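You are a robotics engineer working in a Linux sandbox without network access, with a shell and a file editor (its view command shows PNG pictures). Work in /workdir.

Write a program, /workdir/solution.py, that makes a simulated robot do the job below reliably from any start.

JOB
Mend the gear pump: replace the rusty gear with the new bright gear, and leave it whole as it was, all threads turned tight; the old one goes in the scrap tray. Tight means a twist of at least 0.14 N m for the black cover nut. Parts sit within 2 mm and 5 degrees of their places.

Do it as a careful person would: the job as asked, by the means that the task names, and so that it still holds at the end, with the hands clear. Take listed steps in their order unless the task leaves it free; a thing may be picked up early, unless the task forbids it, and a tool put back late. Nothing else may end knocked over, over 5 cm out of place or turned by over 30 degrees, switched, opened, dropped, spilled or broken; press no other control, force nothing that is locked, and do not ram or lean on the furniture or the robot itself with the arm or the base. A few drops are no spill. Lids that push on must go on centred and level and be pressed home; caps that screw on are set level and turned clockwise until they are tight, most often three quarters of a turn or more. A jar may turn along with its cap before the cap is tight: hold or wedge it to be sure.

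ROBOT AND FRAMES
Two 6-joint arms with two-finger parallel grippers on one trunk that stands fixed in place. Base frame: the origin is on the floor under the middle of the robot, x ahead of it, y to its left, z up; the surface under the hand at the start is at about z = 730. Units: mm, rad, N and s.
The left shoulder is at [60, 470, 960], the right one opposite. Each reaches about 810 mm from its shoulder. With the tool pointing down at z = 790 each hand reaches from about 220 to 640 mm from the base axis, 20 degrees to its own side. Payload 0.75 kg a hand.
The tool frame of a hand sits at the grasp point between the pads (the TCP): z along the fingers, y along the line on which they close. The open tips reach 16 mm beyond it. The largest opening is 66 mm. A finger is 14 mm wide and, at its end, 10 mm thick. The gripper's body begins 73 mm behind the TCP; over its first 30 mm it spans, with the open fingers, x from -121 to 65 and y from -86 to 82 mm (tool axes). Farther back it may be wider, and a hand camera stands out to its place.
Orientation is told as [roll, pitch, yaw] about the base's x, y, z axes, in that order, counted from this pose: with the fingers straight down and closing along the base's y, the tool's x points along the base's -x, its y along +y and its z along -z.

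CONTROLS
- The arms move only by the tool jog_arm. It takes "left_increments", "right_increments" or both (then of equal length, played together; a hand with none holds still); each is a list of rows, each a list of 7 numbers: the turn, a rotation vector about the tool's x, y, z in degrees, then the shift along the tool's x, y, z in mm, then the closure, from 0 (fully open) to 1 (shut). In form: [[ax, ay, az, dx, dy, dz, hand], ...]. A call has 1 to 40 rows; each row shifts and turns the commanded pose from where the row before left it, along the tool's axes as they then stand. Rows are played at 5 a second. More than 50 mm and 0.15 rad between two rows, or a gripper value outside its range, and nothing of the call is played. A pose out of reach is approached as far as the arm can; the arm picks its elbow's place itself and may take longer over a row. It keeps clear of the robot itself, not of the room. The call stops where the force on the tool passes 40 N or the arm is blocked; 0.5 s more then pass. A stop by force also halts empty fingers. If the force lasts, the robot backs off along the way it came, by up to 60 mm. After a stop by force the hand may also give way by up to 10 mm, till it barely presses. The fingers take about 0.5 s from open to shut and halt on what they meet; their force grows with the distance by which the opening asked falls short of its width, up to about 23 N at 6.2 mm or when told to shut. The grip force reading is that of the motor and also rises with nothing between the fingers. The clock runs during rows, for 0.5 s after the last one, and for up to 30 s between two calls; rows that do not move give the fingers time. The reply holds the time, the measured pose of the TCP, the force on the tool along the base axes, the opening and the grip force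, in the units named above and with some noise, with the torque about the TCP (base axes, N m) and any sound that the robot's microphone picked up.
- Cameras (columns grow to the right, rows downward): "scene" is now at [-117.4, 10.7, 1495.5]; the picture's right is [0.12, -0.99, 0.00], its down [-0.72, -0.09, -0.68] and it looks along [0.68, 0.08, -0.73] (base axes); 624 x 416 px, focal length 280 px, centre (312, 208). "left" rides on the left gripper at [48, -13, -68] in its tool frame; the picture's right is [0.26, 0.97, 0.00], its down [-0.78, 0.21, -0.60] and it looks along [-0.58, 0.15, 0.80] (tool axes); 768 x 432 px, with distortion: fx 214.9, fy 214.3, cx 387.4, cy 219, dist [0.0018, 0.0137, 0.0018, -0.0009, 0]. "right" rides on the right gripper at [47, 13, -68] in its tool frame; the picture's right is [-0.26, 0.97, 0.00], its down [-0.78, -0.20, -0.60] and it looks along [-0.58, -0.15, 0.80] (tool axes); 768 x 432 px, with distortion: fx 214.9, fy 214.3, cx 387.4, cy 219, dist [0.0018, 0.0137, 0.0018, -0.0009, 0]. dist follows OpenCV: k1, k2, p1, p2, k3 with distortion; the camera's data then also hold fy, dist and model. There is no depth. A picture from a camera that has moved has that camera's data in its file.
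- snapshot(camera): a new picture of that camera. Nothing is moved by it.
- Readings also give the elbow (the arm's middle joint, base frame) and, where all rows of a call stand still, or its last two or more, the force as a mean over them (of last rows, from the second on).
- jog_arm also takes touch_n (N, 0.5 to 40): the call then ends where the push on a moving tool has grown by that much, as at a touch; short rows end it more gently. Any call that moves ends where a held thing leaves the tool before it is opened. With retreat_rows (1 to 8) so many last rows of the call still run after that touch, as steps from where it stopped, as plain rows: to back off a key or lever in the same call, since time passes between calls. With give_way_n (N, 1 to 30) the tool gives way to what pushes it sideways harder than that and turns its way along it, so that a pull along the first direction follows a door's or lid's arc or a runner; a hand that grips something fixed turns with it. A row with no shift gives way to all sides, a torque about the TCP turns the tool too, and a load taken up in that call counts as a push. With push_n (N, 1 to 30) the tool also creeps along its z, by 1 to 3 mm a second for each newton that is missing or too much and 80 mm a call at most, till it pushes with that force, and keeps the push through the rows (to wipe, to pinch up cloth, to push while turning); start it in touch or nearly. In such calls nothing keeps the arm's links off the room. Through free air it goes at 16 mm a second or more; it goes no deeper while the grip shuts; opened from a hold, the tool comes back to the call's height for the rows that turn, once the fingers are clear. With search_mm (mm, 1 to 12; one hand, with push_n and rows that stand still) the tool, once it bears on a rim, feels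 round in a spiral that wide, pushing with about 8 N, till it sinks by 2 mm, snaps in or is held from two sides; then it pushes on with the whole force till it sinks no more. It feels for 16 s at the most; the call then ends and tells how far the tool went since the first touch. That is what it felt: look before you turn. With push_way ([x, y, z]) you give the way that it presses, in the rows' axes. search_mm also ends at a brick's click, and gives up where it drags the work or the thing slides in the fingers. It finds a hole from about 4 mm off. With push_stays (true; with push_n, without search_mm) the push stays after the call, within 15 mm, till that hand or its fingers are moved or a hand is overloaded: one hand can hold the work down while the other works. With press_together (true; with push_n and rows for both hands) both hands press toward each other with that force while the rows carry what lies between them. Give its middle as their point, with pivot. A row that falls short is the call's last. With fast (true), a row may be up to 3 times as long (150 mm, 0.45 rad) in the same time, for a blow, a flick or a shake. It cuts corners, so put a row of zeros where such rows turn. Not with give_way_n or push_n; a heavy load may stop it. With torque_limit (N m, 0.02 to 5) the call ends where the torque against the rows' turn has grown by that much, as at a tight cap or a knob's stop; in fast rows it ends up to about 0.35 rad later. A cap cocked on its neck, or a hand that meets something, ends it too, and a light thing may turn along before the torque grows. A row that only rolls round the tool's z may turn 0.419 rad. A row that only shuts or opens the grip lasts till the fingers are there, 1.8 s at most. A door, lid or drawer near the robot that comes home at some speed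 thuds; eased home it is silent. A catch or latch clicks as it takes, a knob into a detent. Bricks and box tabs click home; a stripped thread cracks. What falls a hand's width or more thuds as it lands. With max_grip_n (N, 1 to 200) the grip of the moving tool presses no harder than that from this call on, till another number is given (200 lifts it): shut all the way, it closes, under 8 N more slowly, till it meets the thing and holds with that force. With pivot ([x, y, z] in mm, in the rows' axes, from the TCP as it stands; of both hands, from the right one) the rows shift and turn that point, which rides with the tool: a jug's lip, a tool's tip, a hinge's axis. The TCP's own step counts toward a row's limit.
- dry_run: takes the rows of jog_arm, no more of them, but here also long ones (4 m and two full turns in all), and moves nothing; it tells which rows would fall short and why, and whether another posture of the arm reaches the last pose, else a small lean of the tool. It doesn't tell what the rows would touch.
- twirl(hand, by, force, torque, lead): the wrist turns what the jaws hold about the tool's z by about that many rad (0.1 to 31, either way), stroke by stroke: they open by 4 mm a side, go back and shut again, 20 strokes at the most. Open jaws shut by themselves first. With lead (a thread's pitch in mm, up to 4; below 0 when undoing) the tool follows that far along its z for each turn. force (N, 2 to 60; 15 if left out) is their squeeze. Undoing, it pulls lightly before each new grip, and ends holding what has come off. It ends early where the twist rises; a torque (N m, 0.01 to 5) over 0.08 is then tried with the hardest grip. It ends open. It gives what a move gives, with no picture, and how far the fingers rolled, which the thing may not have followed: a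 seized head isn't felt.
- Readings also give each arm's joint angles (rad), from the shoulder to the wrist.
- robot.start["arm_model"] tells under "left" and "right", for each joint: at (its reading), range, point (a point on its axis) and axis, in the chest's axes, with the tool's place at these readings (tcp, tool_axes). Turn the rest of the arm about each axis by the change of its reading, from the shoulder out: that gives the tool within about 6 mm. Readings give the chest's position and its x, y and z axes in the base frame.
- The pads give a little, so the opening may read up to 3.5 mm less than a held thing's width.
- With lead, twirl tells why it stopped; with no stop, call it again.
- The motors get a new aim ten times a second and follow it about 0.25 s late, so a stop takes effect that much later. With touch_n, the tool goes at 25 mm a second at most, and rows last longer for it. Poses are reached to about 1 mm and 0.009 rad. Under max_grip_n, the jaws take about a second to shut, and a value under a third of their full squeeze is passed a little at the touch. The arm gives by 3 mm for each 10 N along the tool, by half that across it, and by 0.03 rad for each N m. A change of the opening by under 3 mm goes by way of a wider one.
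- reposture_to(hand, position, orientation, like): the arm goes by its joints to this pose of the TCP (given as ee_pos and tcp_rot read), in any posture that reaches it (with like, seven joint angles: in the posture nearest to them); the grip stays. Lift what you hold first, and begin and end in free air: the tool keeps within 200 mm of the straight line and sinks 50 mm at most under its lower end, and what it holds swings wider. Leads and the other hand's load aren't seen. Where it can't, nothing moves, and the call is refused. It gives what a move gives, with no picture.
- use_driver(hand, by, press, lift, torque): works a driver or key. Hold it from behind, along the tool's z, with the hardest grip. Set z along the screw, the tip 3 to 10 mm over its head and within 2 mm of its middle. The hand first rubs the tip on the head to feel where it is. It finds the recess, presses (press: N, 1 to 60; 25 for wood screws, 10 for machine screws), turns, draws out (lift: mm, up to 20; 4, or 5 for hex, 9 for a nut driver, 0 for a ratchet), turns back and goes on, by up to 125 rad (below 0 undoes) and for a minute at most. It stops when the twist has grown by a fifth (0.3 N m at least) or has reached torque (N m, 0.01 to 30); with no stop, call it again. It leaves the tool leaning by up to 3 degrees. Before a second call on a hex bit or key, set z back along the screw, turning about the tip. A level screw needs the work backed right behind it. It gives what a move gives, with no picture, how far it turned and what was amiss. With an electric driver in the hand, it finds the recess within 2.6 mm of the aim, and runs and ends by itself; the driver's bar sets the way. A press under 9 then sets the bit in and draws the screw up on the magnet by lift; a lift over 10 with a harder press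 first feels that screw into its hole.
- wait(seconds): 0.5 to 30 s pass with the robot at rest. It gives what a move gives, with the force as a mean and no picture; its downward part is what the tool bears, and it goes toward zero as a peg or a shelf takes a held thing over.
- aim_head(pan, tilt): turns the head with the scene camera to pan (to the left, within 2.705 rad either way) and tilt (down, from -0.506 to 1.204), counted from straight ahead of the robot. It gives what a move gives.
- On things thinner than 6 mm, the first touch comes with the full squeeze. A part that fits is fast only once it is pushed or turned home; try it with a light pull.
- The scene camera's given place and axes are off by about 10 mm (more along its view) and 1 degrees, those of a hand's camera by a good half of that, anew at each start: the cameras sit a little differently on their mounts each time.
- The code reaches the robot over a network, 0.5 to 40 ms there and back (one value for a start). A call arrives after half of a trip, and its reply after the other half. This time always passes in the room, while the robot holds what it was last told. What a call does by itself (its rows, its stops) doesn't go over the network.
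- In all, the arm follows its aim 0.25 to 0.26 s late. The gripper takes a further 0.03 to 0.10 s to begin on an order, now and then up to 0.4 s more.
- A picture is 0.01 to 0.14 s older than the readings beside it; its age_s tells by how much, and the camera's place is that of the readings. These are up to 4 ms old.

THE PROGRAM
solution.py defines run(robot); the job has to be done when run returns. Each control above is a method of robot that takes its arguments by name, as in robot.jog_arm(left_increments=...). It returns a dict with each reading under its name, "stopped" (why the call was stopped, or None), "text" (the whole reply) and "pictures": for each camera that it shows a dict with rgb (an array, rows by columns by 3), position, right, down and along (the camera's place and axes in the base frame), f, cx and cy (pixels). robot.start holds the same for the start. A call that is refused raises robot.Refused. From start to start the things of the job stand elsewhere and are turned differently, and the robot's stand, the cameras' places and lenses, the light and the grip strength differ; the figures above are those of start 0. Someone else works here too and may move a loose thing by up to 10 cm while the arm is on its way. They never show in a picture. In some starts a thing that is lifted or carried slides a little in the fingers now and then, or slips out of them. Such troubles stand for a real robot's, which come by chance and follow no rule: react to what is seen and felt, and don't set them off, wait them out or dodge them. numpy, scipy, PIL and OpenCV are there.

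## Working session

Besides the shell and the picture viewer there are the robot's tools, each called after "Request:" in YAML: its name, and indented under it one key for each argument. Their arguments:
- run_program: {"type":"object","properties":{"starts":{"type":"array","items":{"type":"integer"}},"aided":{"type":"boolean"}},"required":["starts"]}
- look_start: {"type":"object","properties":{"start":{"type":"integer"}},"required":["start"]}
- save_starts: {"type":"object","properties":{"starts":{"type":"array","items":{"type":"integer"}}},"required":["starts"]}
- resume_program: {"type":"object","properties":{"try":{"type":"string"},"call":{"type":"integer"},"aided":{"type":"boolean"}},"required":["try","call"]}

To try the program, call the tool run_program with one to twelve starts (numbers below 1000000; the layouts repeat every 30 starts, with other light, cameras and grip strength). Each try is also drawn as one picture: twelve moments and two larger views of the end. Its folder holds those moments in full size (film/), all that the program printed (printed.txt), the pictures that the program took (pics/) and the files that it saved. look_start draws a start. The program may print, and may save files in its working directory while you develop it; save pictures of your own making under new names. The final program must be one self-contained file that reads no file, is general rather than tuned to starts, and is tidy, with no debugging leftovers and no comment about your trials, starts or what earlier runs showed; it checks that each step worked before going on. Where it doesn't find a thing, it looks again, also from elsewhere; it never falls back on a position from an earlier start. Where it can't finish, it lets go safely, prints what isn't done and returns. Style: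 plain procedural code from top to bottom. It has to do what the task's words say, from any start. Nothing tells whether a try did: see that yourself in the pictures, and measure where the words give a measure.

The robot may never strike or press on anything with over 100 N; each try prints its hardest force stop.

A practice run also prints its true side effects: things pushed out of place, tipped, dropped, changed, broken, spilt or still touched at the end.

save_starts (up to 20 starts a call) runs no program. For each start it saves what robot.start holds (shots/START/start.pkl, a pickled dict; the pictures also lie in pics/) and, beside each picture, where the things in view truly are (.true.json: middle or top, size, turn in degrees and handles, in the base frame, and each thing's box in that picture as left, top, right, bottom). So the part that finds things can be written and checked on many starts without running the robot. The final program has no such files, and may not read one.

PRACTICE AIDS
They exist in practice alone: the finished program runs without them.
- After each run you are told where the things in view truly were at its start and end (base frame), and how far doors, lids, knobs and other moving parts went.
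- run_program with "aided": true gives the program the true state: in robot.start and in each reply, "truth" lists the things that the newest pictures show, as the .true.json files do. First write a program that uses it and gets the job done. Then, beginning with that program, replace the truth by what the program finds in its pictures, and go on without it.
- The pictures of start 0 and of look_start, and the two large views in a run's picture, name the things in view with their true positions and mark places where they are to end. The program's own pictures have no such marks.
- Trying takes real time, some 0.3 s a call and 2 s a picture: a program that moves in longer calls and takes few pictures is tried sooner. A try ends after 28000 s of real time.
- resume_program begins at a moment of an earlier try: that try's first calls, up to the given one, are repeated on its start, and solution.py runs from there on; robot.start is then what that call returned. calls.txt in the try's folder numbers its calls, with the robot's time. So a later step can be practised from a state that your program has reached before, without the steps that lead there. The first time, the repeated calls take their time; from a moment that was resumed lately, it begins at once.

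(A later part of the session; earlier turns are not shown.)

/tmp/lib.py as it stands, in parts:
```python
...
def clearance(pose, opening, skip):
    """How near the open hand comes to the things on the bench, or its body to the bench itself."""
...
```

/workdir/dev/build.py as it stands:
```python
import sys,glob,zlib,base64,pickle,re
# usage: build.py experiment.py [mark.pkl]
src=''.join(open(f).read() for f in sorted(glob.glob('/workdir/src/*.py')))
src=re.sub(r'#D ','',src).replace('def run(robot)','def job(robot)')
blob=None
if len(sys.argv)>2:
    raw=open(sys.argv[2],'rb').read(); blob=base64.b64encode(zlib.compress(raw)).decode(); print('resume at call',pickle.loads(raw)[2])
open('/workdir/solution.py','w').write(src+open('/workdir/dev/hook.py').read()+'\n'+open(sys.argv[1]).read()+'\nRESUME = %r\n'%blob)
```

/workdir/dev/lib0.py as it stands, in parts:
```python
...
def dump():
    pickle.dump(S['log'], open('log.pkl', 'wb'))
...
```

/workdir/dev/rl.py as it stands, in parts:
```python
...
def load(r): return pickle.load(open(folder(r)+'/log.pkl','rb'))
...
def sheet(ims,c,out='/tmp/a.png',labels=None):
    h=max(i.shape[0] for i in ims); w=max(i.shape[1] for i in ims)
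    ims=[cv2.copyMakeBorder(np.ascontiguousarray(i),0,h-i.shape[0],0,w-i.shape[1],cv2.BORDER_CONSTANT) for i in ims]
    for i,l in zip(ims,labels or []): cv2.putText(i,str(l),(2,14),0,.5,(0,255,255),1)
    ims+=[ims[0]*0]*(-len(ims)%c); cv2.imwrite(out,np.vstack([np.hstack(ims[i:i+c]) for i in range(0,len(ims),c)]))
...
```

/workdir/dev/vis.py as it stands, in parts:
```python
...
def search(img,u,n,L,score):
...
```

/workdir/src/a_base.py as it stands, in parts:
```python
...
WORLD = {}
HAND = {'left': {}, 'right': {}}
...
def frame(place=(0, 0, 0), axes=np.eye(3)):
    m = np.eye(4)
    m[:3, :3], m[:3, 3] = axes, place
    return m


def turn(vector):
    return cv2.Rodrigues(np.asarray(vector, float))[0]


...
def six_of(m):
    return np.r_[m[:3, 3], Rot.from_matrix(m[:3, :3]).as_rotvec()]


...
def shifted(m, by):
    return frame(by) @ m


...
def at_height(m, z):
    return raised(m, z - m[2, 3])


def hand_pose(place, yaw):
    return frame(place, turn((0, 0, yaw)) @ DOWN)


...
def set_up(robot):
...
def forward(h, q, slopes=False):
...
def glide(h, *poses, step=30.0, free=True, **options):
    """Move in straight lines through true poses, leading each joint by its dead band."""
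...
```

```bash
cd /workdir; for s in 208 209 212 213; do d=runs/030_start$s; echo == $d; grep -A22 "DROP third" $d/notes.txt | cut -c1-250; done
```

```text
== runs/030_start208
332: DROP third nut [-52.77   5.03  94.25  -0.61   0.21  71.24]
332: MARK drop_third
333: LOST third nut [-52.77   5.03  94.25  -0.61   0.21  71.24] ['[-125, 84, -42] y30 t0', '[-89, 84, -42] y30 t0', '[-227, -20, -41] y164 t90']
337: sight third nut [] ['[-125, 84, -42] y30 t0', '[-89, 84, -42] y30 t0']
339: sight third nut [] ['[-125, 84, -42] y30 t0', '[-89, 84, -42] y30 t0']
341: sight third nut [] []
343: sight third nut [] ['[-125, 84, -42] y30 t0', '[-89, 84, -42] y30 t0', '[-227, -20, -41] y164 t90']
345: sight third nut [] ['[-89, 84, -42] y30 t0']
347: sight third nut [] ['[-125, 84, -42] y30 t0', '[-89, 84, -42] y30 t0', '[-227, -20, -41] y164 t90']
347: lying third nut [] ['[-125, 84, -42] y30 t0', '[-89, 84, -42] y30 t0', '[-227, -20, -41] y164 t90']
349: sight third nut [] ['[-125, 84, -42] y30 t0', '[-89, 84, -42] y30 t0', '[-227, -20, -41] y164 t90']
351: sight third nut [] ['[-125, 84, -42] y30 t0', '[-89, 84, -42] y30 t0', '[-227, -20, -41] y164 t90']
353: sight third nut [] ['[-125, 84, -42] y30 t0', '[-89, 84, -42] y30 t0']
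353: lying third nut [] ['[-125, 84, -42] y30 t0', '[-89, 84, -42] y30 t0']
355: sight third nut [(0.63, array([213.89,  89.11,  54.  ]), 23, 0), (0.62, array([166.83, -29.12,  43.8 ]), 8, 0)] ['[-89, 84, -42] y30 t0']
357: sight third nut [] []
359: sight third nut [] []
361: sight third nut [] []
363: sight third nut [] ['[-125, 84, -42] y30 t0', '[-89, 84, -42] y30 t0']
365: sight third nut [] []
367: sight third nut [] ['[-125, 84, -42] y30 t0', '[-89, 84, -42] y30 t0']
367: lying third nut [] ['[-125, 84, -42] y30 t0', '[-89, 84, -42] y30 t0']
369: sight third nut [(0.67, array([216.59,  89.7 ,  54.06]), 27, 0), (0.63, array([216.39,  89.74,  54.04]), 20, 0)] ['[-89, 84, -42] y30 t0']
== runs/030_start209
325: DROP third nut [-68.62  18.5   99.98  -1.63  -0.11  57.44]
325: MARK drop_third
326: LOST third nut [-68.62  18.5   99.98  -1.63  -0.11  57.44] ['[-123, 85, -42] y30 t0', '[-85, 85, -42] y30 t0', '[-69, 16, -42] y88 t0']
330: sight third nut [(1.0, array([-68.38,  17.32, -47.5 ]), -1, 0), (1.0, array([-68.41,  17.31, -47.42]), 0, 0)] ['[-123, 85, -42] y30 t0', '[-85, 85, -42] y30 t0', '[-69, 16, -42] y88 t0']
332: sight third nut [(1.0, array([-68.73,  17.87, -47.85]), -2, 0), (1.0, array([-68.74,  17.87, -47.83]), -2, 0)] ['[-123, 85, -42] y30 t0', '[-85, 85, -42] y30 t0', '[-69, 16, -42] y88 t0']
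335: sight third nut [(1.0, array([-68.8 ,  18.35, -48.49]), -3, 0), (1.0, array([-68.8 ,  18.36, -48.47]), -3, 0)] ['[-85, 85, -42] y30 t0', '[-69, 16, -42] y88 t0']
336: at grip third nut [ -1.03  -1.08 -34.6    0.55   0.33  -1.04] [-67.75  19.43   4.1   -0.32  -0.59 -61.9 ]
340: sight third nut [(1.0, array([-69.13,  17.5 , -48.64]), -1, 0), (1.0, array([-69.16,  17.49, -48.57]), -1, 0)] ['[-123, 85, -42] y30 t0', '[-85, 85, -42] y30 t0', '[-69, 16, -42] y88 t0']
342: sight third nut [(1.0, array([-68.99,  17.77, -48.81]), -2, 0), (1.0, array([-69.02,  17.77, -48.72]), -1, 0)] ['[-123, 85, -42] y30 t0', '[-85, 85, -42] y30 t0', '[-69, 16, -42] y88 t0']
344: sight third nut [] ['[-123, 85, -42] y30 t0', '[-85, 85, -42] y30 t0', '[-69, 16, -42] y88 t0']
346: sight third nut [(1.0, array([-68.35,  18.15, -47.56]), -1, 0), (1.0, array([-68.38,  18.15, -47.52]), -1, 0)] ['[-123, 85, -42] y30 t0', '[-85, 85, -42] y30 t0', '[-69, 16, -42] y88 t0']
348: sight third nut [(1.0, array([-68.93,  17.33, -47.79]), -2, 0), (1.0, array([-68.96,  17.27, -47.66]), -2, 0)] ['[-123, 85, -42] y30 t0', '[-85, 85, -42] y30 t0', '[-69, 16, -42] y88 t0']
350: sight third nut [] ['[-123, 85, -42] y30 t0', '[-85, 85, -42] y30 t0', '[-69, 16, -42] y88 t0']
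352: sight third nut [(1.0, array([-68.55,  17.27, -47.57]), -1, 0), (1.0, array([-68.57,  17.27, -47.52]), -1, 0)] ['[-123, 85, -42] y30 t0', '[-85, 85, -42] y30 t0', '[-69, 16, -42] y88 t0']
354: sight third nut [(1.0, array([-68.96,  17.6 , -47.93]), -2, 0), (1.0, array([-68.97,  17.6 , -47.9 ]), -2, 0)] ['[-123, 85, -42] y30 t0', '[-85, 85, -42] y30 t0', '[-69, 16, -42] y88 t0']
356: sight third nut [] ['[-123, 85, -42] y30 t0', '[-85, 85, -42] y30 t0', '[-69, 16, -42] y88 t0']
358: sight third nut [(1.0, array([-68.58,  17.61, -47.62]), -2, 0), (1.0, array([-68.61,  17.61, -47.56]), -1, 0)] ['[-123, 85, -42] y30 t0', '[-85, 85, -42] y30 t0', '[-69, 16, -42] y88 t0']
360: sight third nut [(1.0, array([-68.9 ,  17.42, -47.82]), -2, 0), (1.0, array([-68.92,  17.41, -47.77]), -1, 0)] ['[-123, 85, -42] y30 t0', '[-85, 85, -42] y30 t0', '[-69, 16, -42] y88 t0']
362: sight third nut [] ['[-123, 85, -42] y30 t0', '[-85, 85, -42] y30 t0', '[-69, 16, -42] y88 t0']
364: sight third nut [(1.0, array([-68.85,  17.7 , -47.69]), -2, 0), (1.0, array([-68.87,  17.71, -47.65]), -2, 0)] ['[-123, 85, -42] y30 t0', '[-85, 85, -42] y30 t0', '[-69, 16, -42] y88 t0']
366: sight third nut [(1.0, array([-68.55,  17.08, -47.94]), -2, 0), (1.0, array([-68.57,  17.08, -47.89]), -2, 0)] ['[-123, 85, -42] y30 t0', '[-85, 85, -42] y30 t0', '[-69, 16, -42] y88 t0']
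368: sight third nut [] ['[-123, 85, -42] y30 t0', '[-85, 85, -42] y30 t0', '[-69, 16, -42] y88 t0']
370: sight third nut [(1.0, array([-69.09,  17.72, -47.71]), -2, 0), (1.0, array([-69.11,  17.72, -47.67]), -1, 0)] ['[-123, 85, -42] y30 t0', '[-85, 85, -42] y30 t0', '[-69, 16, -42] y88 t0']
== runs/030_start212
330: DROP third nut [-44.49  29.98  89.65  -1.31   0.86  52.29]
330: MARK drop_third
331: LOST third nut [-44.49  29.98  89.65  -1.31   0.86  52.29] ['[-125, 83, -42] y30 t0', '[-162, 84, -42] y30 t0']
335: sight third nut [] ['[-125, 83, -42] y30 t0', '[-162, 84, -42] y30 t0', '[-40, 221, -41] y100 t90']
337: sight third nut [] ['[-125, 83, -42] y30 t0', '[-162, 84, -42] y30 t0', '[-40, 221, -41] y100 t90']
339: sight third nut [] []
341: sight third nut [] ['[-125, 83, -42] y30 t0', '[-162, 84, -42] y30 t0', '[-40, 221, -41] y100 t90']
343: sight third nut [] ['[-40, 221, -41] y100 t90']
345: sight third nut [] ['[-125, 83, -42] y30 t0', '[-162, 84, -42] y30 t0', '[-40, 221, -41] y100 t90']
345: lying third nut [] ['[-125, 83, -42] y30 t0', '[-162, 84, -42] y30 t0', '[-40, 221, -41] y100 t90']
347: sight third nut [] ['[-125, 83, -42] y30 t0', '[-162, 84, -42] y30 t0']
349: sight third nut [] ['[-125, 83, -42] y30 t0', '[-162, 84, -42] y30 t0']
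351: sight third nut [] ['[-125, 83, -42] y30 t0', '[-162, 84, -42] y30 t0', '[-40, 221, -41] y100 t90']
351: lying third nut [] ['[-125, 83, -42] y30 t0', '[-162, 84, -42] y30 t0', '[-40, 221, -41] y100 t90']
353: sight third nut [] ['[-40, 221, -41] y100 t90']
355: sight third nut [] []
357: sight third nut [] ['[-125, 83, -42] y30 t0', '[-162, 84, -42] y30 t0']
357: lying third nut [] ['[-125, 83, -42] y30 t0', '[-162, 84, -42] y30 t0']
359: sight third nut [] ['[-125, 83, -42] y30 t0', '[-162, 84, -42] y30 t0']
361: sight third nut [(0.87, array([-145.06, -110.39,  -47.27]), 37, 0), (0.87, array([-145.02, -110.37,  -47.31]), 48, 0)] []
363: sight third nut [] ['[-125, 83, -42] y30 t0', '[-162, 84, -42] y30 t0']
365: sight third nut [] ['[-162, 84, -42] y30 t0']
367: sight third nut [(0.73, array([-143.22, -110.83,  -47.46]), -11, 0), (0.73, array([-143.34, -110.79,  -47.36]), 30, 0)] []
== runs/030_start213
312: DROP third nut [-75.42  20.96  93.02  -1.51   0.86  59.66]
312: MARK drop_third
313: LOST third nut [-75.42  20.96  93.02  -1.51   0.86  59.66] ['[-128, 87, -42] y30 t0', '[-89, 84, -42] y30 t0', '[-75, 22, -42] y89 t0']
317: sight third nut [(1.0, array([-74.58,  20.56, -47.84]), 1, 0), (1.0, array([-74.6 ,  20.54, -47.81]), 3, 0)] ['[-128, 87, -42] y30 t0', '[-89, 84, -42] y30 t0', '[-75, 22, -42] y89 t0']
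319: sight third nut [] ['[-128, 87, -42] y30 t0', '[-89, 84, -42] y30 t0', '[-75, 22, -42] y89 t0']
321: sight third nut [(1.0, array([-74.68,  20.79, -47.85]), 0, 0), (1.0, array([-74.69,  20.79, -47.84]), 1, 0)] ['[-128, 87, -42] y30 t0', '[-89, 84, -42] y30 t0', '[-75, 22, -42] y89 t0']
323: sight third nut [] ['[-128, 87, -42] y30 t0', '[-89, 84, -42] y30 t0', '[-75, 22, -42] y89 t0']
325: sight third nut [(1.0, array([-75.24,  20.15, -47.87]), -1, 0), (1.0, array([-75.24,  20.15, -47.85]), 1, 0)] ['[-128, 87, -42] y30 t0', '[-89, 84, -42] y30 t0', '[-75, 22, -42] y89 t0']
327: sight third nut [] ['[-128, 87, -42] y30 t0', '[-89, 84, -42] y30 t0', '[-75, 22, -42] y89 t0']
329: sight third nut [(1.0, array([-74.84,  21.05, -47.83]), 0, 0), (1.0, array([-74.84,  21.06, -47.83]), 1, 0)] ['[-128, 87, -42] y30 t0', '[-89, 84, -42] y30 t0', '[-75, 22, -42] y89 t0']
331: sight third nut [] ['[-128, 87, -42] y30 t0', '[-89, 84, -42] y30 t0', '[-75, 22, -42] y89 t0']
333: sight third nut [(1.0, array([-75.13,  21.28, -47.89]), 0, 0), (1.0, array([-75.14,  21.29, -47.87]), 1, 0)] ['[-128, 87, -42] y30 t0', '[-89, 84, -42] y30 t0', '[-75, 22, -42] y89 t0']
335: sight third nut [] ['[-128, 87, -42] y30 t0', '[-89, 84, -42] y30 t0', '[-75, 22, -42] y89 t0']
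337: sight third nut [(1.0, array([-75.51,  20.94, -47.86]), 1, 0), (1.0, array([-75.51,  20.95, -47.85]), 2, 0)] ['[-128, 87, -42] y30 t0', '[-89, 84, -42] y30 t0', '[-75, 22, -42] y89 t0']
339: sight third nut [] ['[-128, 87, -42] y30 t0', '[-89, 84, -42] y30 t0', '[-75, 22, -42] y89 t0']
341: sight third nut [(1.0, array([-75.29,  20.94, -47.9 ]), 0, 0), (1.0, array([-75.29,  20.94, -47.89]), 1, 0)] ['[-128, 87, -42] y30 t0', '[-89, 84, -42] y30 t0', '[-75, 22, -42] y89 t0']
343: sight third nut [] ['[-128, 87, -42] y30 t0', '[-89, 84, -42] y30 t0', '[-75, 22, -42] y89 t0']
345: sight third nut [(1.0, array([-75.55,  21.4 , -47.88]), 0, 0), (1.0, array([-75.58,  21.36, -47.86]), 2, 0)] ['[-128, 87, -42] y30 t0', '[-89, 84, -42] y30 t0', '[-75, 22, -42] y89 t0']
347: sight third nut [] ['[-128, 87, -42] y30 t0', '[-89, 84, -42] y30 t0', '[-75, 22, -42] y89 t0']
349: sight third nut [(1.0, array([-75.42,  21.43, -47.9 ]), 0, 0), (1.0, array([-75.44,  21.42, -47.89]), 2, 0)] ['[-128, 87, -42] y30 t0', '[-89, 84, -42] y30 t0', '[-75, 22, -42] y89 t0']
351: sight third nut [] ['[-128, 87, -42] y30 t0', '[-89, 84, -42] y30 t0', '[-75, 22, -42] y89 t0']
353: sight third nut [(1.0, array([-74.66,  20.71, -47.86]), -1, 0), (1.0, array([-74.66,  20.71, -47.85]), 1, 0)] ['[-128, 87, -42] y30 t0', '[-89, 84, -42] y30 t0', '[-75, 22, -42] y89 t0']
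355: sight third nut [] ['[-128, 87, -42] y30 t0', '[-89, 84, -42] y30 t0', '[-75, 22, -42] y89 t0']
```

```bash
cd /workdir; for s in 207 211; do d=runs/030_start$s; echo == $d; grep -A12 "DROP" $d/notes.txt | cut -c1-220; done; grep -A16 "MARK scrapped" runs/030_start211/notes.txt | cut -c1-220
```

```text
== runs/030_start207
323: DROP third nut [  2.34 -26.13  73.45   2.08  -0.25 103.11]
323: MARK drop_third
324: LOST third nut [  2.34 -26.13  73.45   2.08  -0.25 103.11] ['[1, -26, 50] y133 t0']
328: sight third nut [(1.0, array([  1.51, -24.91,  42.88]), -16, 0), (1.0, array([  1.5 , -24.92,  42.88]), 44, 0)] ['[-122, 85, -42] y30 t0', '[1, -26, 50] y133 t0']
330: sight third nut [(1.0, array([  1.85, -26.17,  42.9 ]), -16, 0), (1.0, array([  1.87, -26.23,  42.75]), 43, 0)] ['[1, -26, 50] y133 t0']
337: at grip third nut [-0.31 -0.66 -0.49 -0.2   0.12  0.05] [  2.15 -25.51  61.39   0.25   0.03 -76.47]
340: load third nut 0.85 [-0.14 -0.49  0.22] [ 0.21  0.14 19.11]
342: load third nut 0.85 [ 0.02 -0.14  0.13] [ 0.11  0.16 19.26]
344: load third nut 0.9 [ 0.09 -0.99 -0.17] [ 0.03  0.14 20.65]
355: load third nut 0.9 [-0.19  0.22 -0.15] [ 0.11  0.13 20.61]
355: set down third nut [-0.38 -0.35 -0.61] 0.51 [-84.84  85.56 -27.32   0.14   1.82  -0.44]
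358: MARK nuts_off
360: sight cover [(0.75, array([ 0.34,  0.69, 27.13]), 0, 0), (0.65, array([ 0.34,  0.68, 27.11]), 0, 0)] ['[0, 0, 37] y-90 t0']
--
586: DROP housing [-42.11  53.39  96.53  -0.12  -0.46 -56.88]
586: MARK drop_housing
587: LOST housing [-42.11  53.39  96.53  -0.12  -0.46 -56.88] ['[-197, 32, -18] y-112 t90']
591: sight housing [] ['[-197, 32, -18] y-112 t90']
593: sight housing [] ['[-197, 32, -18] y-112 t90']
595: sight housing [] ['[-197, 32, -18] y-112 t90']
597: sight housing [] ['[-197, 32, -18] y-112 t90']
599: sight housing [] ['[-197, 32, -18] y-112 t90']
601: sight housing [] ['[-197, 32, -18] y-112 t90']
601: lying housing [] ['[-197, 32, -18] y-112 t90']
603: sight housing [] ['[-197, 32, -18] y-112 t90']
605: sight housing [] ['[-197, 32, -18] y-112 t90']
607: sight housing [] ['[-197, 32, -18] y-112 t90']
== runs/030_start211
341: DROP third nut [-19.7  -19.19  84.38   0.46  -0.23  87.67]
341: MARK drop_third
342: LOST third nut [-19.7  -19.19  84.38   0.46  -0.23  87.67] ['[-71, 83, -42] y29 t0', '[-19, -18, 50] y118 t0']
346: sight third nut [(1.0, array([-19.13, -20.11,  43.1 ]), 29, 0), (1.0, array([-19.13, -20.11,  43.1 ]), 29, 0)] ['[-103, 86, -42] y29 t0', '[-71, 83, -42] y29 t0', '[-19, -18, 50] y118 t0']
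348: sight third nut [(0.9, array([-18.57, -19.57,  42.4 ]), 28, 0), (0.9, array([-18.56, -19.57,  42.39]), 28, 0)] ['[-71, 83, -42] y29 t0', '[-19, -18, 50] y118 t0']
355: at grip third nut [ 0.75 -0.37  0.53  0.4  -0.31  0.06] [-19.3  -19.18  59.86  -0.48   0.2  -32.8 ]
358: load third nut 0.8 [-0.81 -0.27 -0.12] [-1.57  0.69 17.78]
360: load third nut 0.8 [ 0.19 -0.02 -0.47] [-1.51  0.64 17.76]
362: load third nut 0.8 [-0.08  0.01 -0.27] [-1.5   0.65 17.87]
374: load third nut 0.85 [-0.44  0.09 -0.2 ] [-1.5   0.67 17.9 ]
374: set down third nut [-1.53  0.99 -1.99] 0.2 [-111.79   50.17  -31.37   -1.83    0.36   -0.79]
377: MARK nuts_off
379: sight cover [(0.72, array([-0.11, -1.59, 27.82]), 1, 0), (0.66, array([ 0.42, -1.6 , 27.79]), 1, 0)] ['[0, 0, 37] y-90 t0']
--
440: DROP housing [-17.04  24.26  93.54   0.4   -0.43 -74.96]
440: MARK drop_housing
441: LOST housing [-17.04  24.26  93.54   0.4   -0.43 -74.96] ['[-178, 19, -33] y-144 t180']
445: sight housing [] ['[-178, 19, -33] y-144 t180']
447: sight housing [] ['[-178, 19, -33] y-144 t180']
449: sight housing [] ['[-178, 19, -33] y-144 t180']
451: sight housing [(0.67, array([-178.61,   17.82,  -47.31]), -53, 0), (0.67, array([-178.81,   17.95,  -47.6 ]), -53, 0)] ['[-178, 19, -33] y-144 t180']
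453: sight housing [(0.89, array([-178.34,   16.91,  -47.65]), -53, 0), (0.67, array([-178.34,   16.9 ,  -47.73]), 127, 0)] ['[-178, 19, -33] y-144 t180']
455: sight housing [(0.85, array([-177.73,   16.72,  -47.05]), -53, 0), (0.76, array([-178.23,   16.39,  -47.08]), 127, 0)] ['[-178, 19, -33] y-144 t180']
470: at grip housing [ 1.12 -1.24  1.03  0.38 -0.16 -0.08] [-181.26   16.24  -26.08  -26.28   -8.73 -142.39]
473: load housing 0.79 [0.07 0.05 0.33] [10.54  0.08 18.91]
475: load housing 0.83 [ 0.03 -0.02 -0.02] [10.53  0.08 18.92]
477: load housing 0.83 [-0.16  0.13 -0.1 ] [10.59  0.17 19.14]
583: MARK scrapped
585: sight new gear [(0.99, array([-189.29,   73.2 ,  -47.29]), 1, 0), (0.98, array([-189.26,   73.43,  -48.08]), 1, 0)] ['[0, 16, 15] y-90 t0', '[-188, 75, -33] y18 t0']
587: sight new gear [(0.97, array([-188.73,   72.51,  -48.31]), 1, 0)] ['[-188, 75, -33] y18 t0']
606: at grip new gear [ 0.11 -1.6  -2.5   0.3  -0.09 -0.18] [-188.81   74.11  -23.81    0.15    0.47  179.77]
610: sight new gear [(0.97, array([-189.54,   73.48,  -47.38]), 1, 0), (0.92, array([-190.04,   73.35,  -45.13]), 1, 0)] ['[0, 16, 15] y-90 t0', '[-188, 75, -33] y18 t0']
612: sight new gear [(0.98, array([-188.72,   73.07,  -47.8 ]), 1, 0)] ['[-188, 75, -33] y18 t0']
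639: at grip new gear [-0.14 -0.6  -1.05  0.25 -0.12 -0.03] [-188.57   73.67  -24.76    0.19    0.39  179.54]
643: sight new gear [(0.98, array([-189.44,   72.94,  -47.39]), 1, 0), (0.93, array([-189.96,   72.73,  -45.25]), 1, 0)] ['[0, 16, 15] y-90 t0', '[-188, 75, -33] y18 t0']
645: sight new gear [(0.97, array([-189.04,   73.  ,  -48.38]), 1, 0)] ['[-188, 75, -33] y18 t0']
668: at grip new gear [-0.07 -1.59 -2.36 -0.01 -0.23 -0.02] [-188.93   74.59  -24.02    0.35   -0.03  179.61]
672: sight new gear [(1.0, array([-189.53,   73.75,  -46.85]), 1, 0), (0.99, array([-189.89,   73.62,  -45.37]), 1, 0)] ['[0, 16, 15] y-90 t0', '[-188, 76, -33] y18 t0']
674: sight new gear [(0.98, array([-189.57,   73.4 ,  -45.81]), 1, 0), (0.97, array([-189.3 ,   73.49,  -46.79]), 1, 0)] ['[0, 16, 15] y-90 t0', '[-188, 76, -33] y18 t0']
676: sight new gear [(1.0, array([-188.38,   73.7 ,  -47.62]), 1, 0)] ['[0, 16, 15] y-90 t0', '[-188, 76, -33] y18 t0']
689: at grip new gear [  0.02   0.04 -45.66   0.04  -0.11  -0.11] [-188.96   74.44   19.98   -3.31   -6.28  -53.65]
693: sight new gear [(1.0, array([-189.36,   73.62,  -47.16]), 1, 0), (0.98, array([-189.66,   73.46,  -45.77]), 1, 0)] ['[0, 16, 15] y-90 t0', '[-188, 76, -33] y18 t0']
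695: sight new gear [(0.98, array([-189.23,   73.38,  -46.97]), 1, 0), (0.97, array([-189.56,   73.29,  -45.85]), 1, 0)] ['[0, 16, 15] y-90 t0', '[-188, 76, -33] y18 t0']
697: sight new gear [(1.0, array([-188.24,   73.34,  -48.28]), 1, 0)] ['[0, 16, 15] y-90 t0', '[-188, 76, -33] y18 t0']
```

```bash
cd /workdir; python dev/rl.py 030_start209 332 338 | cut -c1-260; python dev/rl.py 030_start211 602 609 | cut -c1-220; python dev/rl.py 030_start211 686 690 | cut -c1-220; python - <<'EOF'
import sys; sys.path.insert(0,'/workdir/dev'); from rl import *
ims=[];lab=[]
for r,ns in (('030_start213',(317,319)),('030_start209',(335,344)),('030_start211',(585,587)),('030_start208',(343,349)),('030_start212',(343,)),('030_start207',(591,593,597))):
    L=load(r)
    for e in L:
        if e['name']=='snapshot' and e['n'] in ns: ims.append(cv2.imdecode(e['reply']['pictures'][e['args']['camera']]['rgb'],1)[:340,110:640,::-1]); lab.append(r[9:]+' %d'%e['n'])
sheet(ims,3,labels=lab)
EOF
```

```text
332 snap left
333 jog_a play 19 P [354.9 136.3 797.9] [ -0.5  -1.7 -60.2] F [-3.6, 0.6, 5.8] T [0.0, -0.44, 0.03] w 25.6 0.1  stopped in row 19 (left hand): the force on the tool passed its limit at 46 N (the readings are from after the stop); the commanded pose is now the 
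334 jog_a play 10 P [350.7 142.5 780.5] [ -0.   -0.3 -61.7] F [-6.8, 5.1, 24.8] T [0.44, -0.27, 0.15] w 23.3 0.0   ['stops so far: 1, the hardest at 46 N']
335 snap left
336 jog_a play 2 P [351.3 142.2 780.7] [ -0.3  -0.6 -61.6] F [-11.0, 12.4, 29.9] T [0.26, -0.63, 0.27] w 23.3 0.2   ['stops so far: 1, the hardest at 46 N']
337 jog_a play 1 P [351.2 142.3 781.6] [ -0.3  -0.6 -61.4] F [-8.6, 6.7, 12.8] T [0.09, -0.26, 0.12] w 22.6 0.0   ['stops so far: 1, the hardest at 46 N']
338 jog_a play 6 P [352.8 140.8 823.3] [ -0.8  -1.  -61.3] F [-0.1, -0.4, -3.7] T [-0.16, -0.09, 0.02] w 23.9 0.0   ['stops so far: 1, the hardest at 46 N']
602 jog_a play 2 P [239.1 146.3 752.9] [  -0.    -0.7 -179.1] F [0.5, -0.3, 2.5] T [0.16, 0.09, 0.02] w 54.2 0.2   
603 jog_a play 2 P [239.  146.5 752.6] [  -0.1   -0.6 -179.1] F [0.4, 0.3, 2.6] T [0.09, 0.07, 0.01] w 54.2 0.1   
604 jog_a play 2 P [238.6 147.3 752.2] [  -0.1   -0.5 -179.1] F [0.3, 0.0, 1.7] T [0.12, 0.06, 0.01] w 54.2 0.0   
605 jog_a play 2 P [238.6 147.3 752.2] [  -0.1   -0.5 -179.1] F [0.3, 0.2, 2.1] T [0.1, 0.05, -0.02] w 54.2 0.0   
606 jog_a play 2 P [238.6 147.3 752.2] [  -0.1   -0.5 -179.1] F [-0.1, -0.5, 2.6] T [0.09, 0.08, 0.01] w 54.2 0.2   
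607 jog_a play 1 P [240.6 152.3 761.8] [  -2.2    0.2 -177.8] F [-0.1, 0.0, -4.1] T [-0.16, -0.11, -0.06] w 54.2 0.1   
608 jog_a play 6 P [240.8 150.5 823.3] [  -3.9    0.1 -177.5] F [0.3, 0.8, -4.1] T [-0.11, -0.13, 0.0] w 54.2 0.0   
609 jog_a play 33 P [244.2 149.5 847.4] [-0.1  1.1  1.5] F [0.6, -1.3, 2.4] T [0.14, 0.11, 0.02] w 65.6 0.0   
686 jog_a play 2 P [238.5 147.4 796.2] [ -3.2  -6.3 -52.5] F [-0.3, -1.9, 2.6] T [0.19, 0.06, -0.02] w 53.6 0.1   
687 jog_a play 2 P [238.4 147.6 796. ] [ -3.2  -6.3 -52.5] F [0.4, -0.6, 2.7] T [0.15, 0.04, -0.01] w 53.6 0.1   
688 jog_a play 2 P [238.4 147.6 796. ] [ -3.2  -6.3 -52.5] F [0.4, -0.4, 2.0] T [0.19, 0.06, 0.0] w 53.6 0.0   
689 jog_a play 2 P [238.4 147.6 796. ] [ -3.2  -6.3 -52.5] F [-0.6, -1.0, 2.1] T [0.12, 0.0, -0.01] w 53.6 0.0   
690 jog_a play 1 P [244.4 146.1 811.3] [ -3.3  -6.7 -51.7] F [-0.2, 1.1, -3.7] T [-0.16, -0.09, -0.01] w 53.6 0.1   
```

View /tmp/a.png

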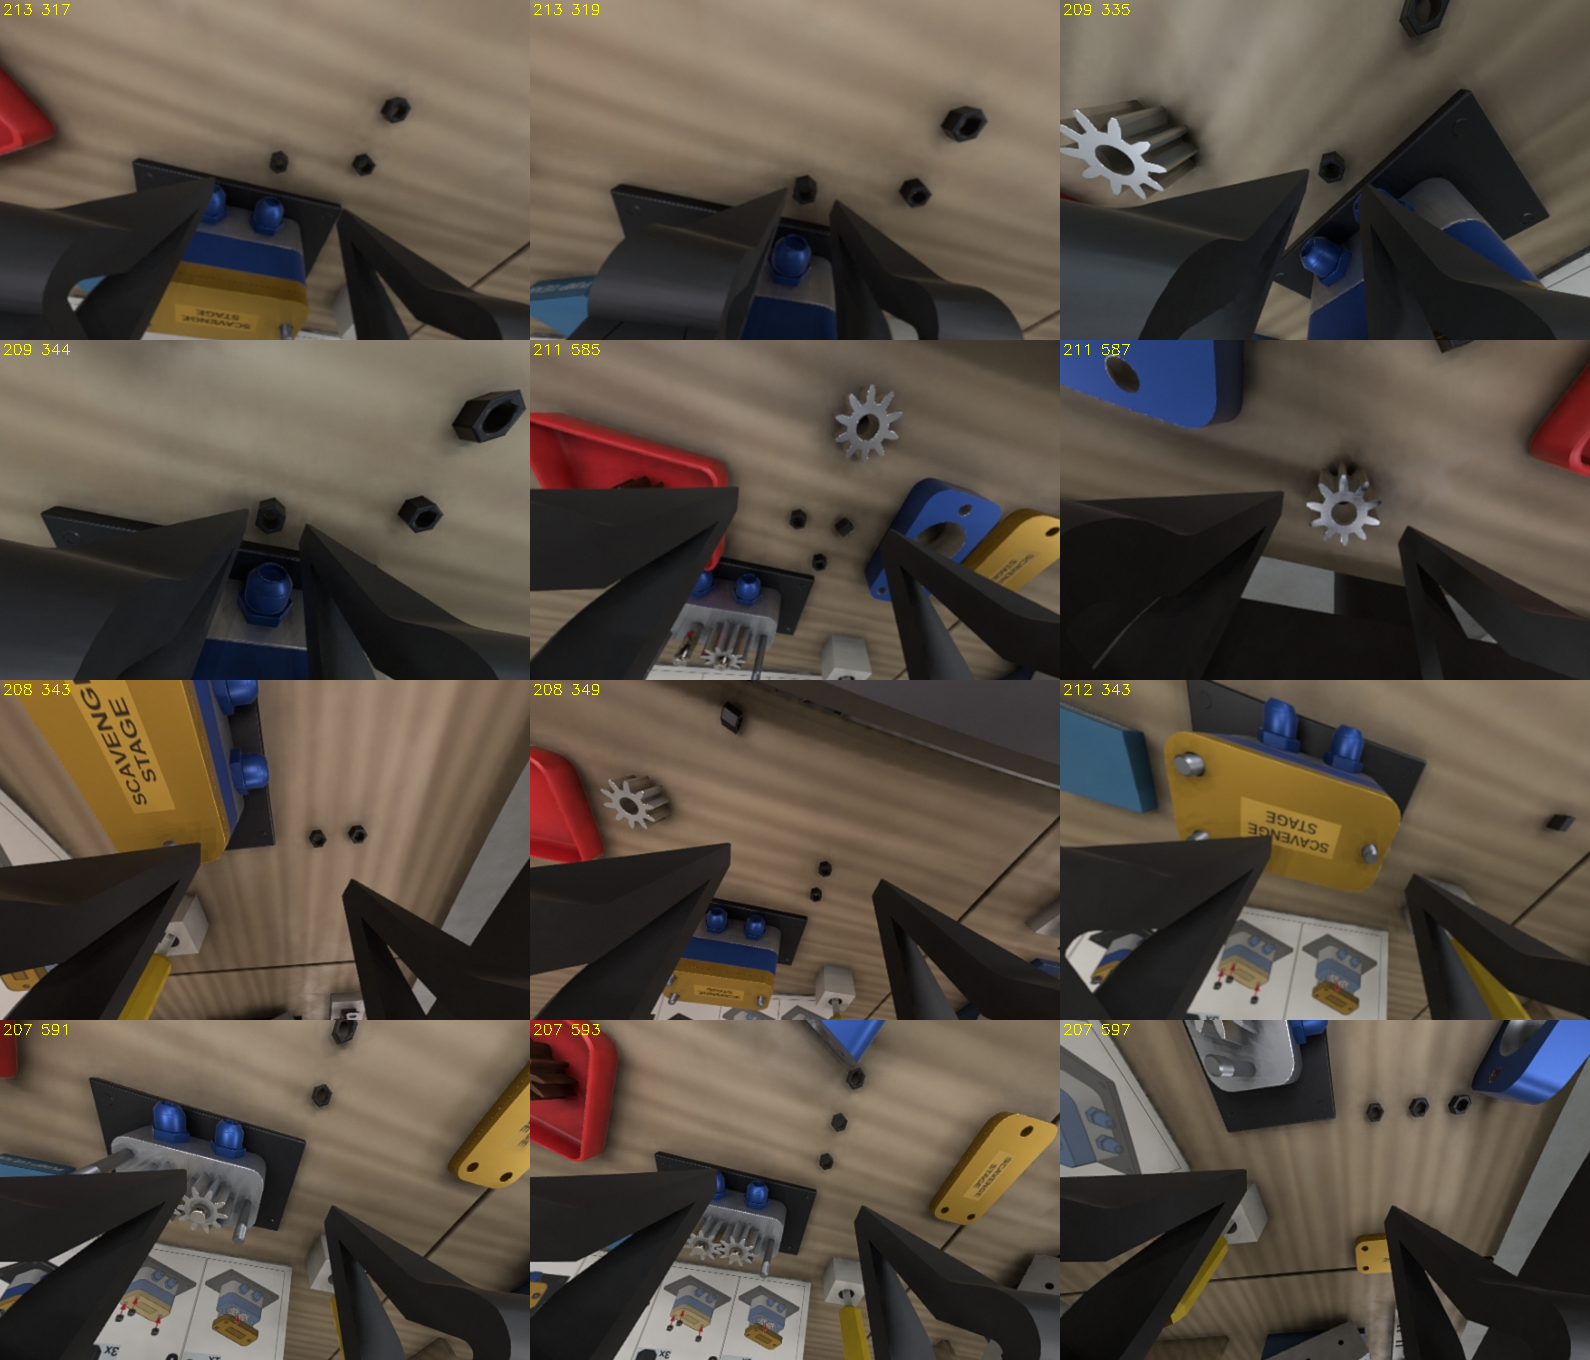

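```bash
cd /workdir; cat > dev/e20.py <<'EOF'
def main(robot):
    set_up(robot); h = 'left'; out = []
    glide(h, hand_pose((330, 150, 900), 0), step=40)
    def test(pose, show=False):
        now = forward(h, HAND[h]['aim']); rows = []
        for p in (at_height(pose, 900), pose):
            s = six_of(inv(now) @ p); rows.append([float(v) for v in (*np.degrees(s[3:]), *s[:3], 0.2)]); now = p
        r = robot.dry_run(left_increments=rows)
        if show: print({k: v for k, v in r.items() if k != 'pictures'})
        return r['text']
    test(hand_pose((320, 100, 750), 0), True); test(hand_pose((220, 100, 750), 0), True)
    good = test(hand_pose((340, 100, 750), 0))
    for z in (750, 800):
        for lean in (0, 0.35, 0.7):
            for yaw in np.arange(-5, 7) * np.pi / 6:
                lo, hi = 180, 372; texts = {}
                for _ in range(6):
                    x = (lo + hi) / 2; t = test(hand_pose((x, 100, z), yaw) @ frame(axes=turn((0, -lean, 0)))); texts[x] = t
                    if t[:25] == good[:25]: hi = x
                    else: lo = x
                out.append((z, lean, yaw, hi, texts))
    pickle.dump(out, open('deck.pkl', 'wb'))
EOF
python dev/build.py dev/e20.py
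```

```text
(no output)
```

Request:
run_program:
  starts: [211]
  aided: true

```text
start 211: the program ran to its end; ended at 7 s after 436 calls; force stops 0; side effects: none; picture: runs/031_start211/film.png
truly, at the start (base frame, mm): bright gear middle [407.0, -144.0, 764.0], turned -78.0 degrees; blue gear housing middle [425.0, 70.0, 792.0], turned -90.0 degrees; gold pump cover middle [425.0, 70.0, 814.0], turned -90.0 degrees; black cover nut middle [425.0, 116.0, 827.0], turned -90.0 degrees; black cover nut middle [407.0, 27.0, 827.0], turned -90.0 degrees; black cover nut middle [442.0, 27.0, 827.0], turned -90.0 degrees; scrap tray top [328.0, 8.0, 734.0], turned 90.0 degrees; gear carton middle [407.0, -144.0, 740.0], turned -78.0 degrees; scrap tray middle [328.0, 8.0, 744.0], turned 90.0 degrees; yellow nut driver middle [495.0, 230.0, 804.0], turned -90.0 degrees; forged piston middle [315.0, -341.0, 791.0], turned -90.0 degrees; black guide plate middle [293.0, 478.0, 764.0], turned -90.0 degrees; gear pump leaflet middle [695.0, 54.0, 863.0], turned -83.0 degrees; rocker stud middle [285.0, 538.0, 761.0], turned 90.0 degrees; red pin button middle [315.0, -447.0, 747.0], turned 90.0 degrees; rocker stud middle [285.0, 574.0, 761.0], turned 90.0 degrees
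truly, at the end (base frame, mm): bright gear middle [407.0, -144.0, 764.0], turned -78.0 degrees; blue gear housing middle [425.0, 70.0, 792.0], turned -90.0 degrees; gold pump cover middle [425.0, 70.0, 814.0], turned -90.0 degrees; black cover nut middle [425.0, 116.0, 827.0], turned -90.0 degrees; black cover nut middle [407.0, 27.0, 827.0], turned -90.0 degrees; black cover nut middle [442.0, 27.0, 827.0], turned -90.0 degrees; scrap tray top [328.0, 8.0, 734.0], turned 90.0 degrees; yellow nut driver middle [495.0, 230.0, 804.0], turned -90.0 degrees; scrap tray middle [328.0, 8.0, 744.0], turned 90.0 degrees; gear carton middle [407.0, -144.0, 740.0], turned -78.0 degrees; forged piston middle [315.0, -341.0, 791.0], turned -90.0 degrees; black guide plate middle [293.0, 478.0, 764.0], turned -90.0 degrees; gear pump leaflet middle [695.0, 54.0, 863.0], turned -83.0 degrees; rocker stud middle [285.0, 538.0, 761.0], turned 90.0 degrees; red pin button middle [315.0, -447.0, 747.0], turned 90.0 degrees; rocker stud middle [285.0, 574.0, 761.0], turned 90.0 degrees
 fall short': "row 2 (row 2: the arm would meet the robot's body; short by 14.0 mm and 0.0 rad; no clear posture reaches the last pose from here; it does with the tool turned by [-0.192, 0.192, 0.0] rad about the base axes)", 'truth': [{'name': 'bright gear', 'centre': [407.0, -144.0, 764.0], 'size': [38.0, 37.0, 28.0], 'yaw': -78.0, 'tilt': 0, 'foot_top_z': [750.0, 778.0]}, {'name': 'blue gear housing', 'centre': [425.0, 70.0, 792.0], 'size': [111.0, 58.0, 28.0], 'yaw': -90.0, 'tilt': 0, 'foot_top_z': [778.0, 806.0]}, {'name': 'gold pump cover', 'centre': [425.0, 70.0, 814.0], 'size': [111.0, 58.0, 15.0], 'yaw': -90.0, 'tilt': 0, 'foot_top_z': [806.0, 821.0]}, {'name': 'black cover nut', 'centre': [425.0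, 116.0, 827.0], 'size': [13.0, 15.0, 11.0], 'yaw': -90.0, 'tilt': 0, 'foot_top_z': [821.0, 832.0]}, {'name': 'black cover nut', 'centre': [407.0, 27.0, 827.0], 'size': [13.0, 15.0, 11.0], 'yaw': -90.0, 'tilt': 0, 'foot_top_z': [821.0, 832.0]}, {'name': 'black cover nut', 'centre': [442.0, 27.0, 827.0], 'size': [13.0, 15.0, 11.0], 'yaw': -90.0, 'tilt': 0, 'foot_top_z': [821.0, 832.0]}, {'name': 'scrap tray', 'top': [328.0, 8.0, 734.0], 'size': [104.0, 84.0], 'yaw': 90.0}, {'name': 'yellow nut driver', 'centre': [495.0, 230.0, 804.0], 'size': [29.0, 29.0, 148.0], 'yaw': -90.0, 'tilt': 0, 'foot_top_z': [730.0, 878.0]}, {'name': 'scrap tray', 'centre': [328.0, 8.0, 744.0], 'size': [110.0, 90.0, 28.0], 'yaw': 90.0, 'tilt': 0, 'foot_top_z': [730.0, 758.0]}, {'name': 'gear carton', 'centre': [407.0, -144.0, 740.0], 'size': [55.0, 55.0, 20.0], 'yaw': -78.0, 'tilt': 0, 'foot_top_z': [730.0, 750.0]}, {'name': 'forged piston', 'centre': [315.0, -341.0, 791.0], 'size': [59.0, 102.0, 102.0], 'yaw': -90.0, 'tilt': 0, 'foot_top_z': [740.0, 842.0]}, {'name': 'black guide plate', 'centre': [293.0, 478.0, 764.0], 'size': [70.0, 44.0, 12.0], 'yaw': -90.0, 'tilt': 0, 'foot_top_z': [758.0, 770.0]}, {'name': 'gear pump leaflet', 'centre': [695.0, 54.0, 863.0], 'size': [420.0, 193.0, 265.0], 'yaw': -83.0, 'tilt': 0, 'foot_top_z': [730.0, 995.0]}, {'name': 'rocker stud', 'centre': [285.0, 538.0, 761.0], 'size': [20.0, 17.0, 59.0], 'yaw': 90.0, 'tilt': 0, 'foot_top_z': [732.0, 791.0]}, {'name': 'red pin button', 'centre': [315.0, -447.0, 747.0], 'size': [23.0, 23.0, 18.0], 'yaw': 90.0, 'tilt': 0, 'foot_top_z': [738.0, 756.0]}, {'name': 'rocker stud', 'centre': [285.0, 574.0, 761.0], 'size': [20.0, 17.0, 59.0], 'yaw': 90.0, 'tilt': 0, 'foot_top_z': [732.0, 791.0]}]}
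calls 1 cpu 2
```

```bash
cd /workdir; cut -c1-520 runs/031_start211/printed.txt; python - <<'EOF'
import sys; sys.path.insert(0,'/workdir/dev'); from rl import *
S=lib(); O=pickle.load(open('runs/031_start211/deck.pkl','rb'))
e=[e for e in load('030_start211') if e['name']=='snapshot' and e['n']==587][0]; pic(S,e)
S.WORLD['parts']={}; S.WORLD['tall']=[]; S.WORLD['pump']=S.shifted(S.WORLD['pump'],(300,0,0))
for z,lean,yaw,hi,texts in O:
    mine=next((x for x in range(150,400) if S.clearance(S.hand_pose((x,100,z),yaw)@S.frame(axes=S.turn((0,-lean,0))),53,None)>1),None)
    bad=[t for x,t in sorted(texts.items()) if x<hi]
    print(z,lean,round(np.degrees(yaw)),'true',hi,'mine',mine,'diff',mine and hi-mine,(re.search(r'row \d: (.{28})',bad[-1]) or [0,bad[-1][:60]])[1] if bad else '')
EOF
```

```text
{'stopped': None, 'text': 'every row is in reach', 'every row is in reach': '', 'truth': [{'name': 'bright gear', 'centre': [407.0, -144.0, 764.0], 'size': [38.0, 37.0, 28.0], 'yaw': -78.0, 'tilt': 0, 'foot_top_z': [750.0, 778.0]}, {'name': 'blue gear housing', 'centre': [425.0, 70.0, 792.0], 'size': [111.0, 58.0, 28.0], 'yaw': -90.0, 'tilt': 0, 'foot_top_z': [778.0, 806.0]}, {'name': 'gold pump cover', 'centre': [425.0, 70.0, 814.0], 'size': [111.0, 58.0, 15.0], 'yaw': -90.0, 'tilt': 0, 'foot_top_z': [806.0, 821.0
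{'stopped': None, 'text': "left hand would fall short: row 2 (row 2: the arm would meet the robot's body; short by 14.0 mm and 0.0 rad; no clear posture reaches the last pose from here; it does with the tool turned by [-0.192, 0.192, 0.0] rad about the base axes)", 'left hand would fall short': "row 2 (row 2: the arm would meet the robot's body; short by 14.0 mm and 0.0 rad; no clear posture reaches the last pose from here; it does with the tool turned by [-0.192, 0.192, 0.0] rad about the base axes)", 'truth': [{'
calls 1 cpu 2
750 0 -150 true 234.0 mine 258 diff -24.0 the arm would meet the robot
750 0 -120 true 258.0 mine 279 diff -21.0 the arm would meet the robot
750 0 -90 true 252.0 mine 276 diff -24.0 the arm would meet the robot
750 0 -60 true 255.0 mine 279 diff -24.0 the arm would meet the robot
750 0 -30 true 237.0 mine 258 diff -21.0 the arm would meet the robot
750 0 0 true 237.0 mine 255 diff -18.0 the arm would meet the robot
750 0 30 true 237.0 mine 258 diff -21.0 the arm would meet the robot
750 0 60 true 255.0 mine 279 diff -24.0 the arm would meet the robot
750 0 90 true 258.0 mine 276 diff -18.0 the arm would meet the robot
750 0 120 true 300.0 mine 279 diff 21.0 joint 6 at its end (1 is at 
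750 0 150 true 372 mine 258 diff 114 joint 6 at its end (1 is at 
750 0 180 true 372 mine 220 diff 152 joint 6 at its end (1 is at 
750 0.35 -150 true 213.0 mine 235 diff -22.0 the arm would meet the robot
750 0.35 -120 true 243.0 mine 266 diff -23.0 the arm would meet the robot
750 0.35 -90 true 255.0 mine 276 diff -21.0 the arm would meet the robot
750 0.35 -60 true 270.0 mine 291 diff -21.0 the arm would meet the robot
750 0.35 -30 true 264.0 mine 279 diff -15.0 the arm would meet the robot
750 0.35 0 true 267.0 mine 274 diff -7.0 the arm would meet the robot
750 0.35 30 true 267.0 mine 279 diff -12.0 the arm would meet the robot
750 0.35 60 true 276.0 mine 291 diff -15.0 the arm would meet the robot
750 0.35 90 true 261.0 mine 276 diff -15.0 the arm would meet the robot
750 0.35 120 true 315.0 mine 266 diff 49.0 joint 6 at its end (1 is at 
750 0.35 150 true 372 mine 235 diff 137 joint 6 at its end (1 is at 
750 0.35 180 true 372 mine 202 diff 170 joint 6 at its end (1 is at 
750 0.7 -150 true 213.0 mine 218 diff -5.0 the arm would meet the robot
750 0.7 -120 true 231.0 mine 252 diff -21.0 the arm would meet the robot
750 0.7 -90 true 261.0 mine 276 diff -15.0 the arm would meet the robot
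750 0.7 -60 true 312.0 mine 299 diff 13.0 the arm can't take that pose
750 0.7 -30 true 300.0 mine 293 diff 7.0 the arm would meet the robot
750 0.7 0 true 297.0 mine 283 diff 14.0 the arm would meet the robot
750 0.7 30 true 300.0 mine 293 diff 7.0 the arm would meet the robot
750 0.7 60 true 291.0 mine 299 diff -8.0 the arm would meet the robot
750 0.7 90 true 264.0 mine 276 diff -12.0 the arm would meet the robot
750 0.7 120 true 372 mine 252 diff 120 the arm would meet the other
750 0.7 150 true 372 mine 218 diff 154 joint 5, 6 at its end (1 is 
750 0.7 180 true 372 mine 205 diff 167 joint 6 at its end (1 is at 
800 0 -150 true 222.0 mine 231 diff -9.0 the arm would meet the robot
800 0 -120 true 237.0 mine 241 diff -4.0 the arm would meet the robot
800 0 -90 true 234.0 mine 238 diff -4.0 the arm would meet the robot
800 0 -60 true 234.0 mine 241 diff -7.0 the arm would meet the robot
800 0 -30 true 219.0 mine 231 diff -12.0 the arm would meet the robot
800 0 0 true 192.0 mine 209 diff -17.0 the arm would meet the robot
800 0 30 true 216.0 mine 231 diff -15.0 the arm would meet the robot
800 0 60 true 234.0 mine 241 diff -7.0 the arm would meet the robot
800 0 90 true 234.0 mine 238 diff -4.0 the arm would meet the robot
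800 0 120 true 300.0 mine 241 diff 59.0 joint 6 at its end (1 is at 
800 0 150 true 372 mine 231 diff 141 joint 6 at its end (1 is at 
800 0 180 true 372 mine 209 diff 163 joint 6 at its end (1 is at 
800 0.35 -150 true 213.0 mine 218 diff -5.0 the arm would meet the robot
800 0.35 -120 true 234.0 mine 231 diff 3.0 the arm would meet the robot
800 0.35 -90 true 234.0 mine 238 diff -4.0 the arm would meet the robot
800 0.35 -60 true 240.0 mine 246 diff -6.0 the arm would meet the robot
800 0.35 -30 true 228.0 mine 240 diff -12.0 the arm would meet the robot
800 0.35 0 true 204.0 mine 219 diff -15.0 the arm would meet the robot
800 0.35 30 true 228.0 mine 240 diff -12.0 the arm would meet the robot
800 0.35 60 true 240.0 mine 246 diff -6.0 the arm would meet the robot
800 0.35 90 true 234.0 mine 238 diff -4.0 the arm would meet the robot
800 0.35 120 true 315.0 mine 231 diff 84.0 joint 6 at its end (1 is at 
800 0.35 150 true 372 mine 218 diff 154 joint 6 at its end (1 is at 
800 0.35 180 true 372 mine 202 diff 170 joint 6 at its end (1 is at 
800 0.7 -150 true 213.0 mine 218 diff -5.0 the arm would meet the robot
800 0.7 -120 true 228.0 mine 229 diff -1.0 the arm would meet the robot
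800 0.7 -90 true 234.0 mine 276 diff -42.0 the arm would meet the robot
800 0.7 -60 true 270.0 mine 299 diff -29.0 the arm can't take that pose
800 0.7 -30 true 276.0 mine 293 diff -17.0 the arm would meet the robot
800 0.7 0 true 282.0 mine 283 diff -1.0 the arm would meet the robot
800 0.7 30 true 261.0 mine 293 diff -32.0 the arm would meet the robot
800 0.7 60 true 258.0 mine 299 diff -41.0 the arm would meet the robot
800 0.7 90 true 237.0 mine 276 diff -39.0 the arm would meet the robot
800 0.7 120 true 372 mine 229 diff 143 the arm would meet the other
800 0.7 150 true 372 mine 218 diff 154 joint 5, 6 at its end (1 is 
800 0.7 180 true 372 mine 205 diff 167 joint 6 at its end (1 is at 
```

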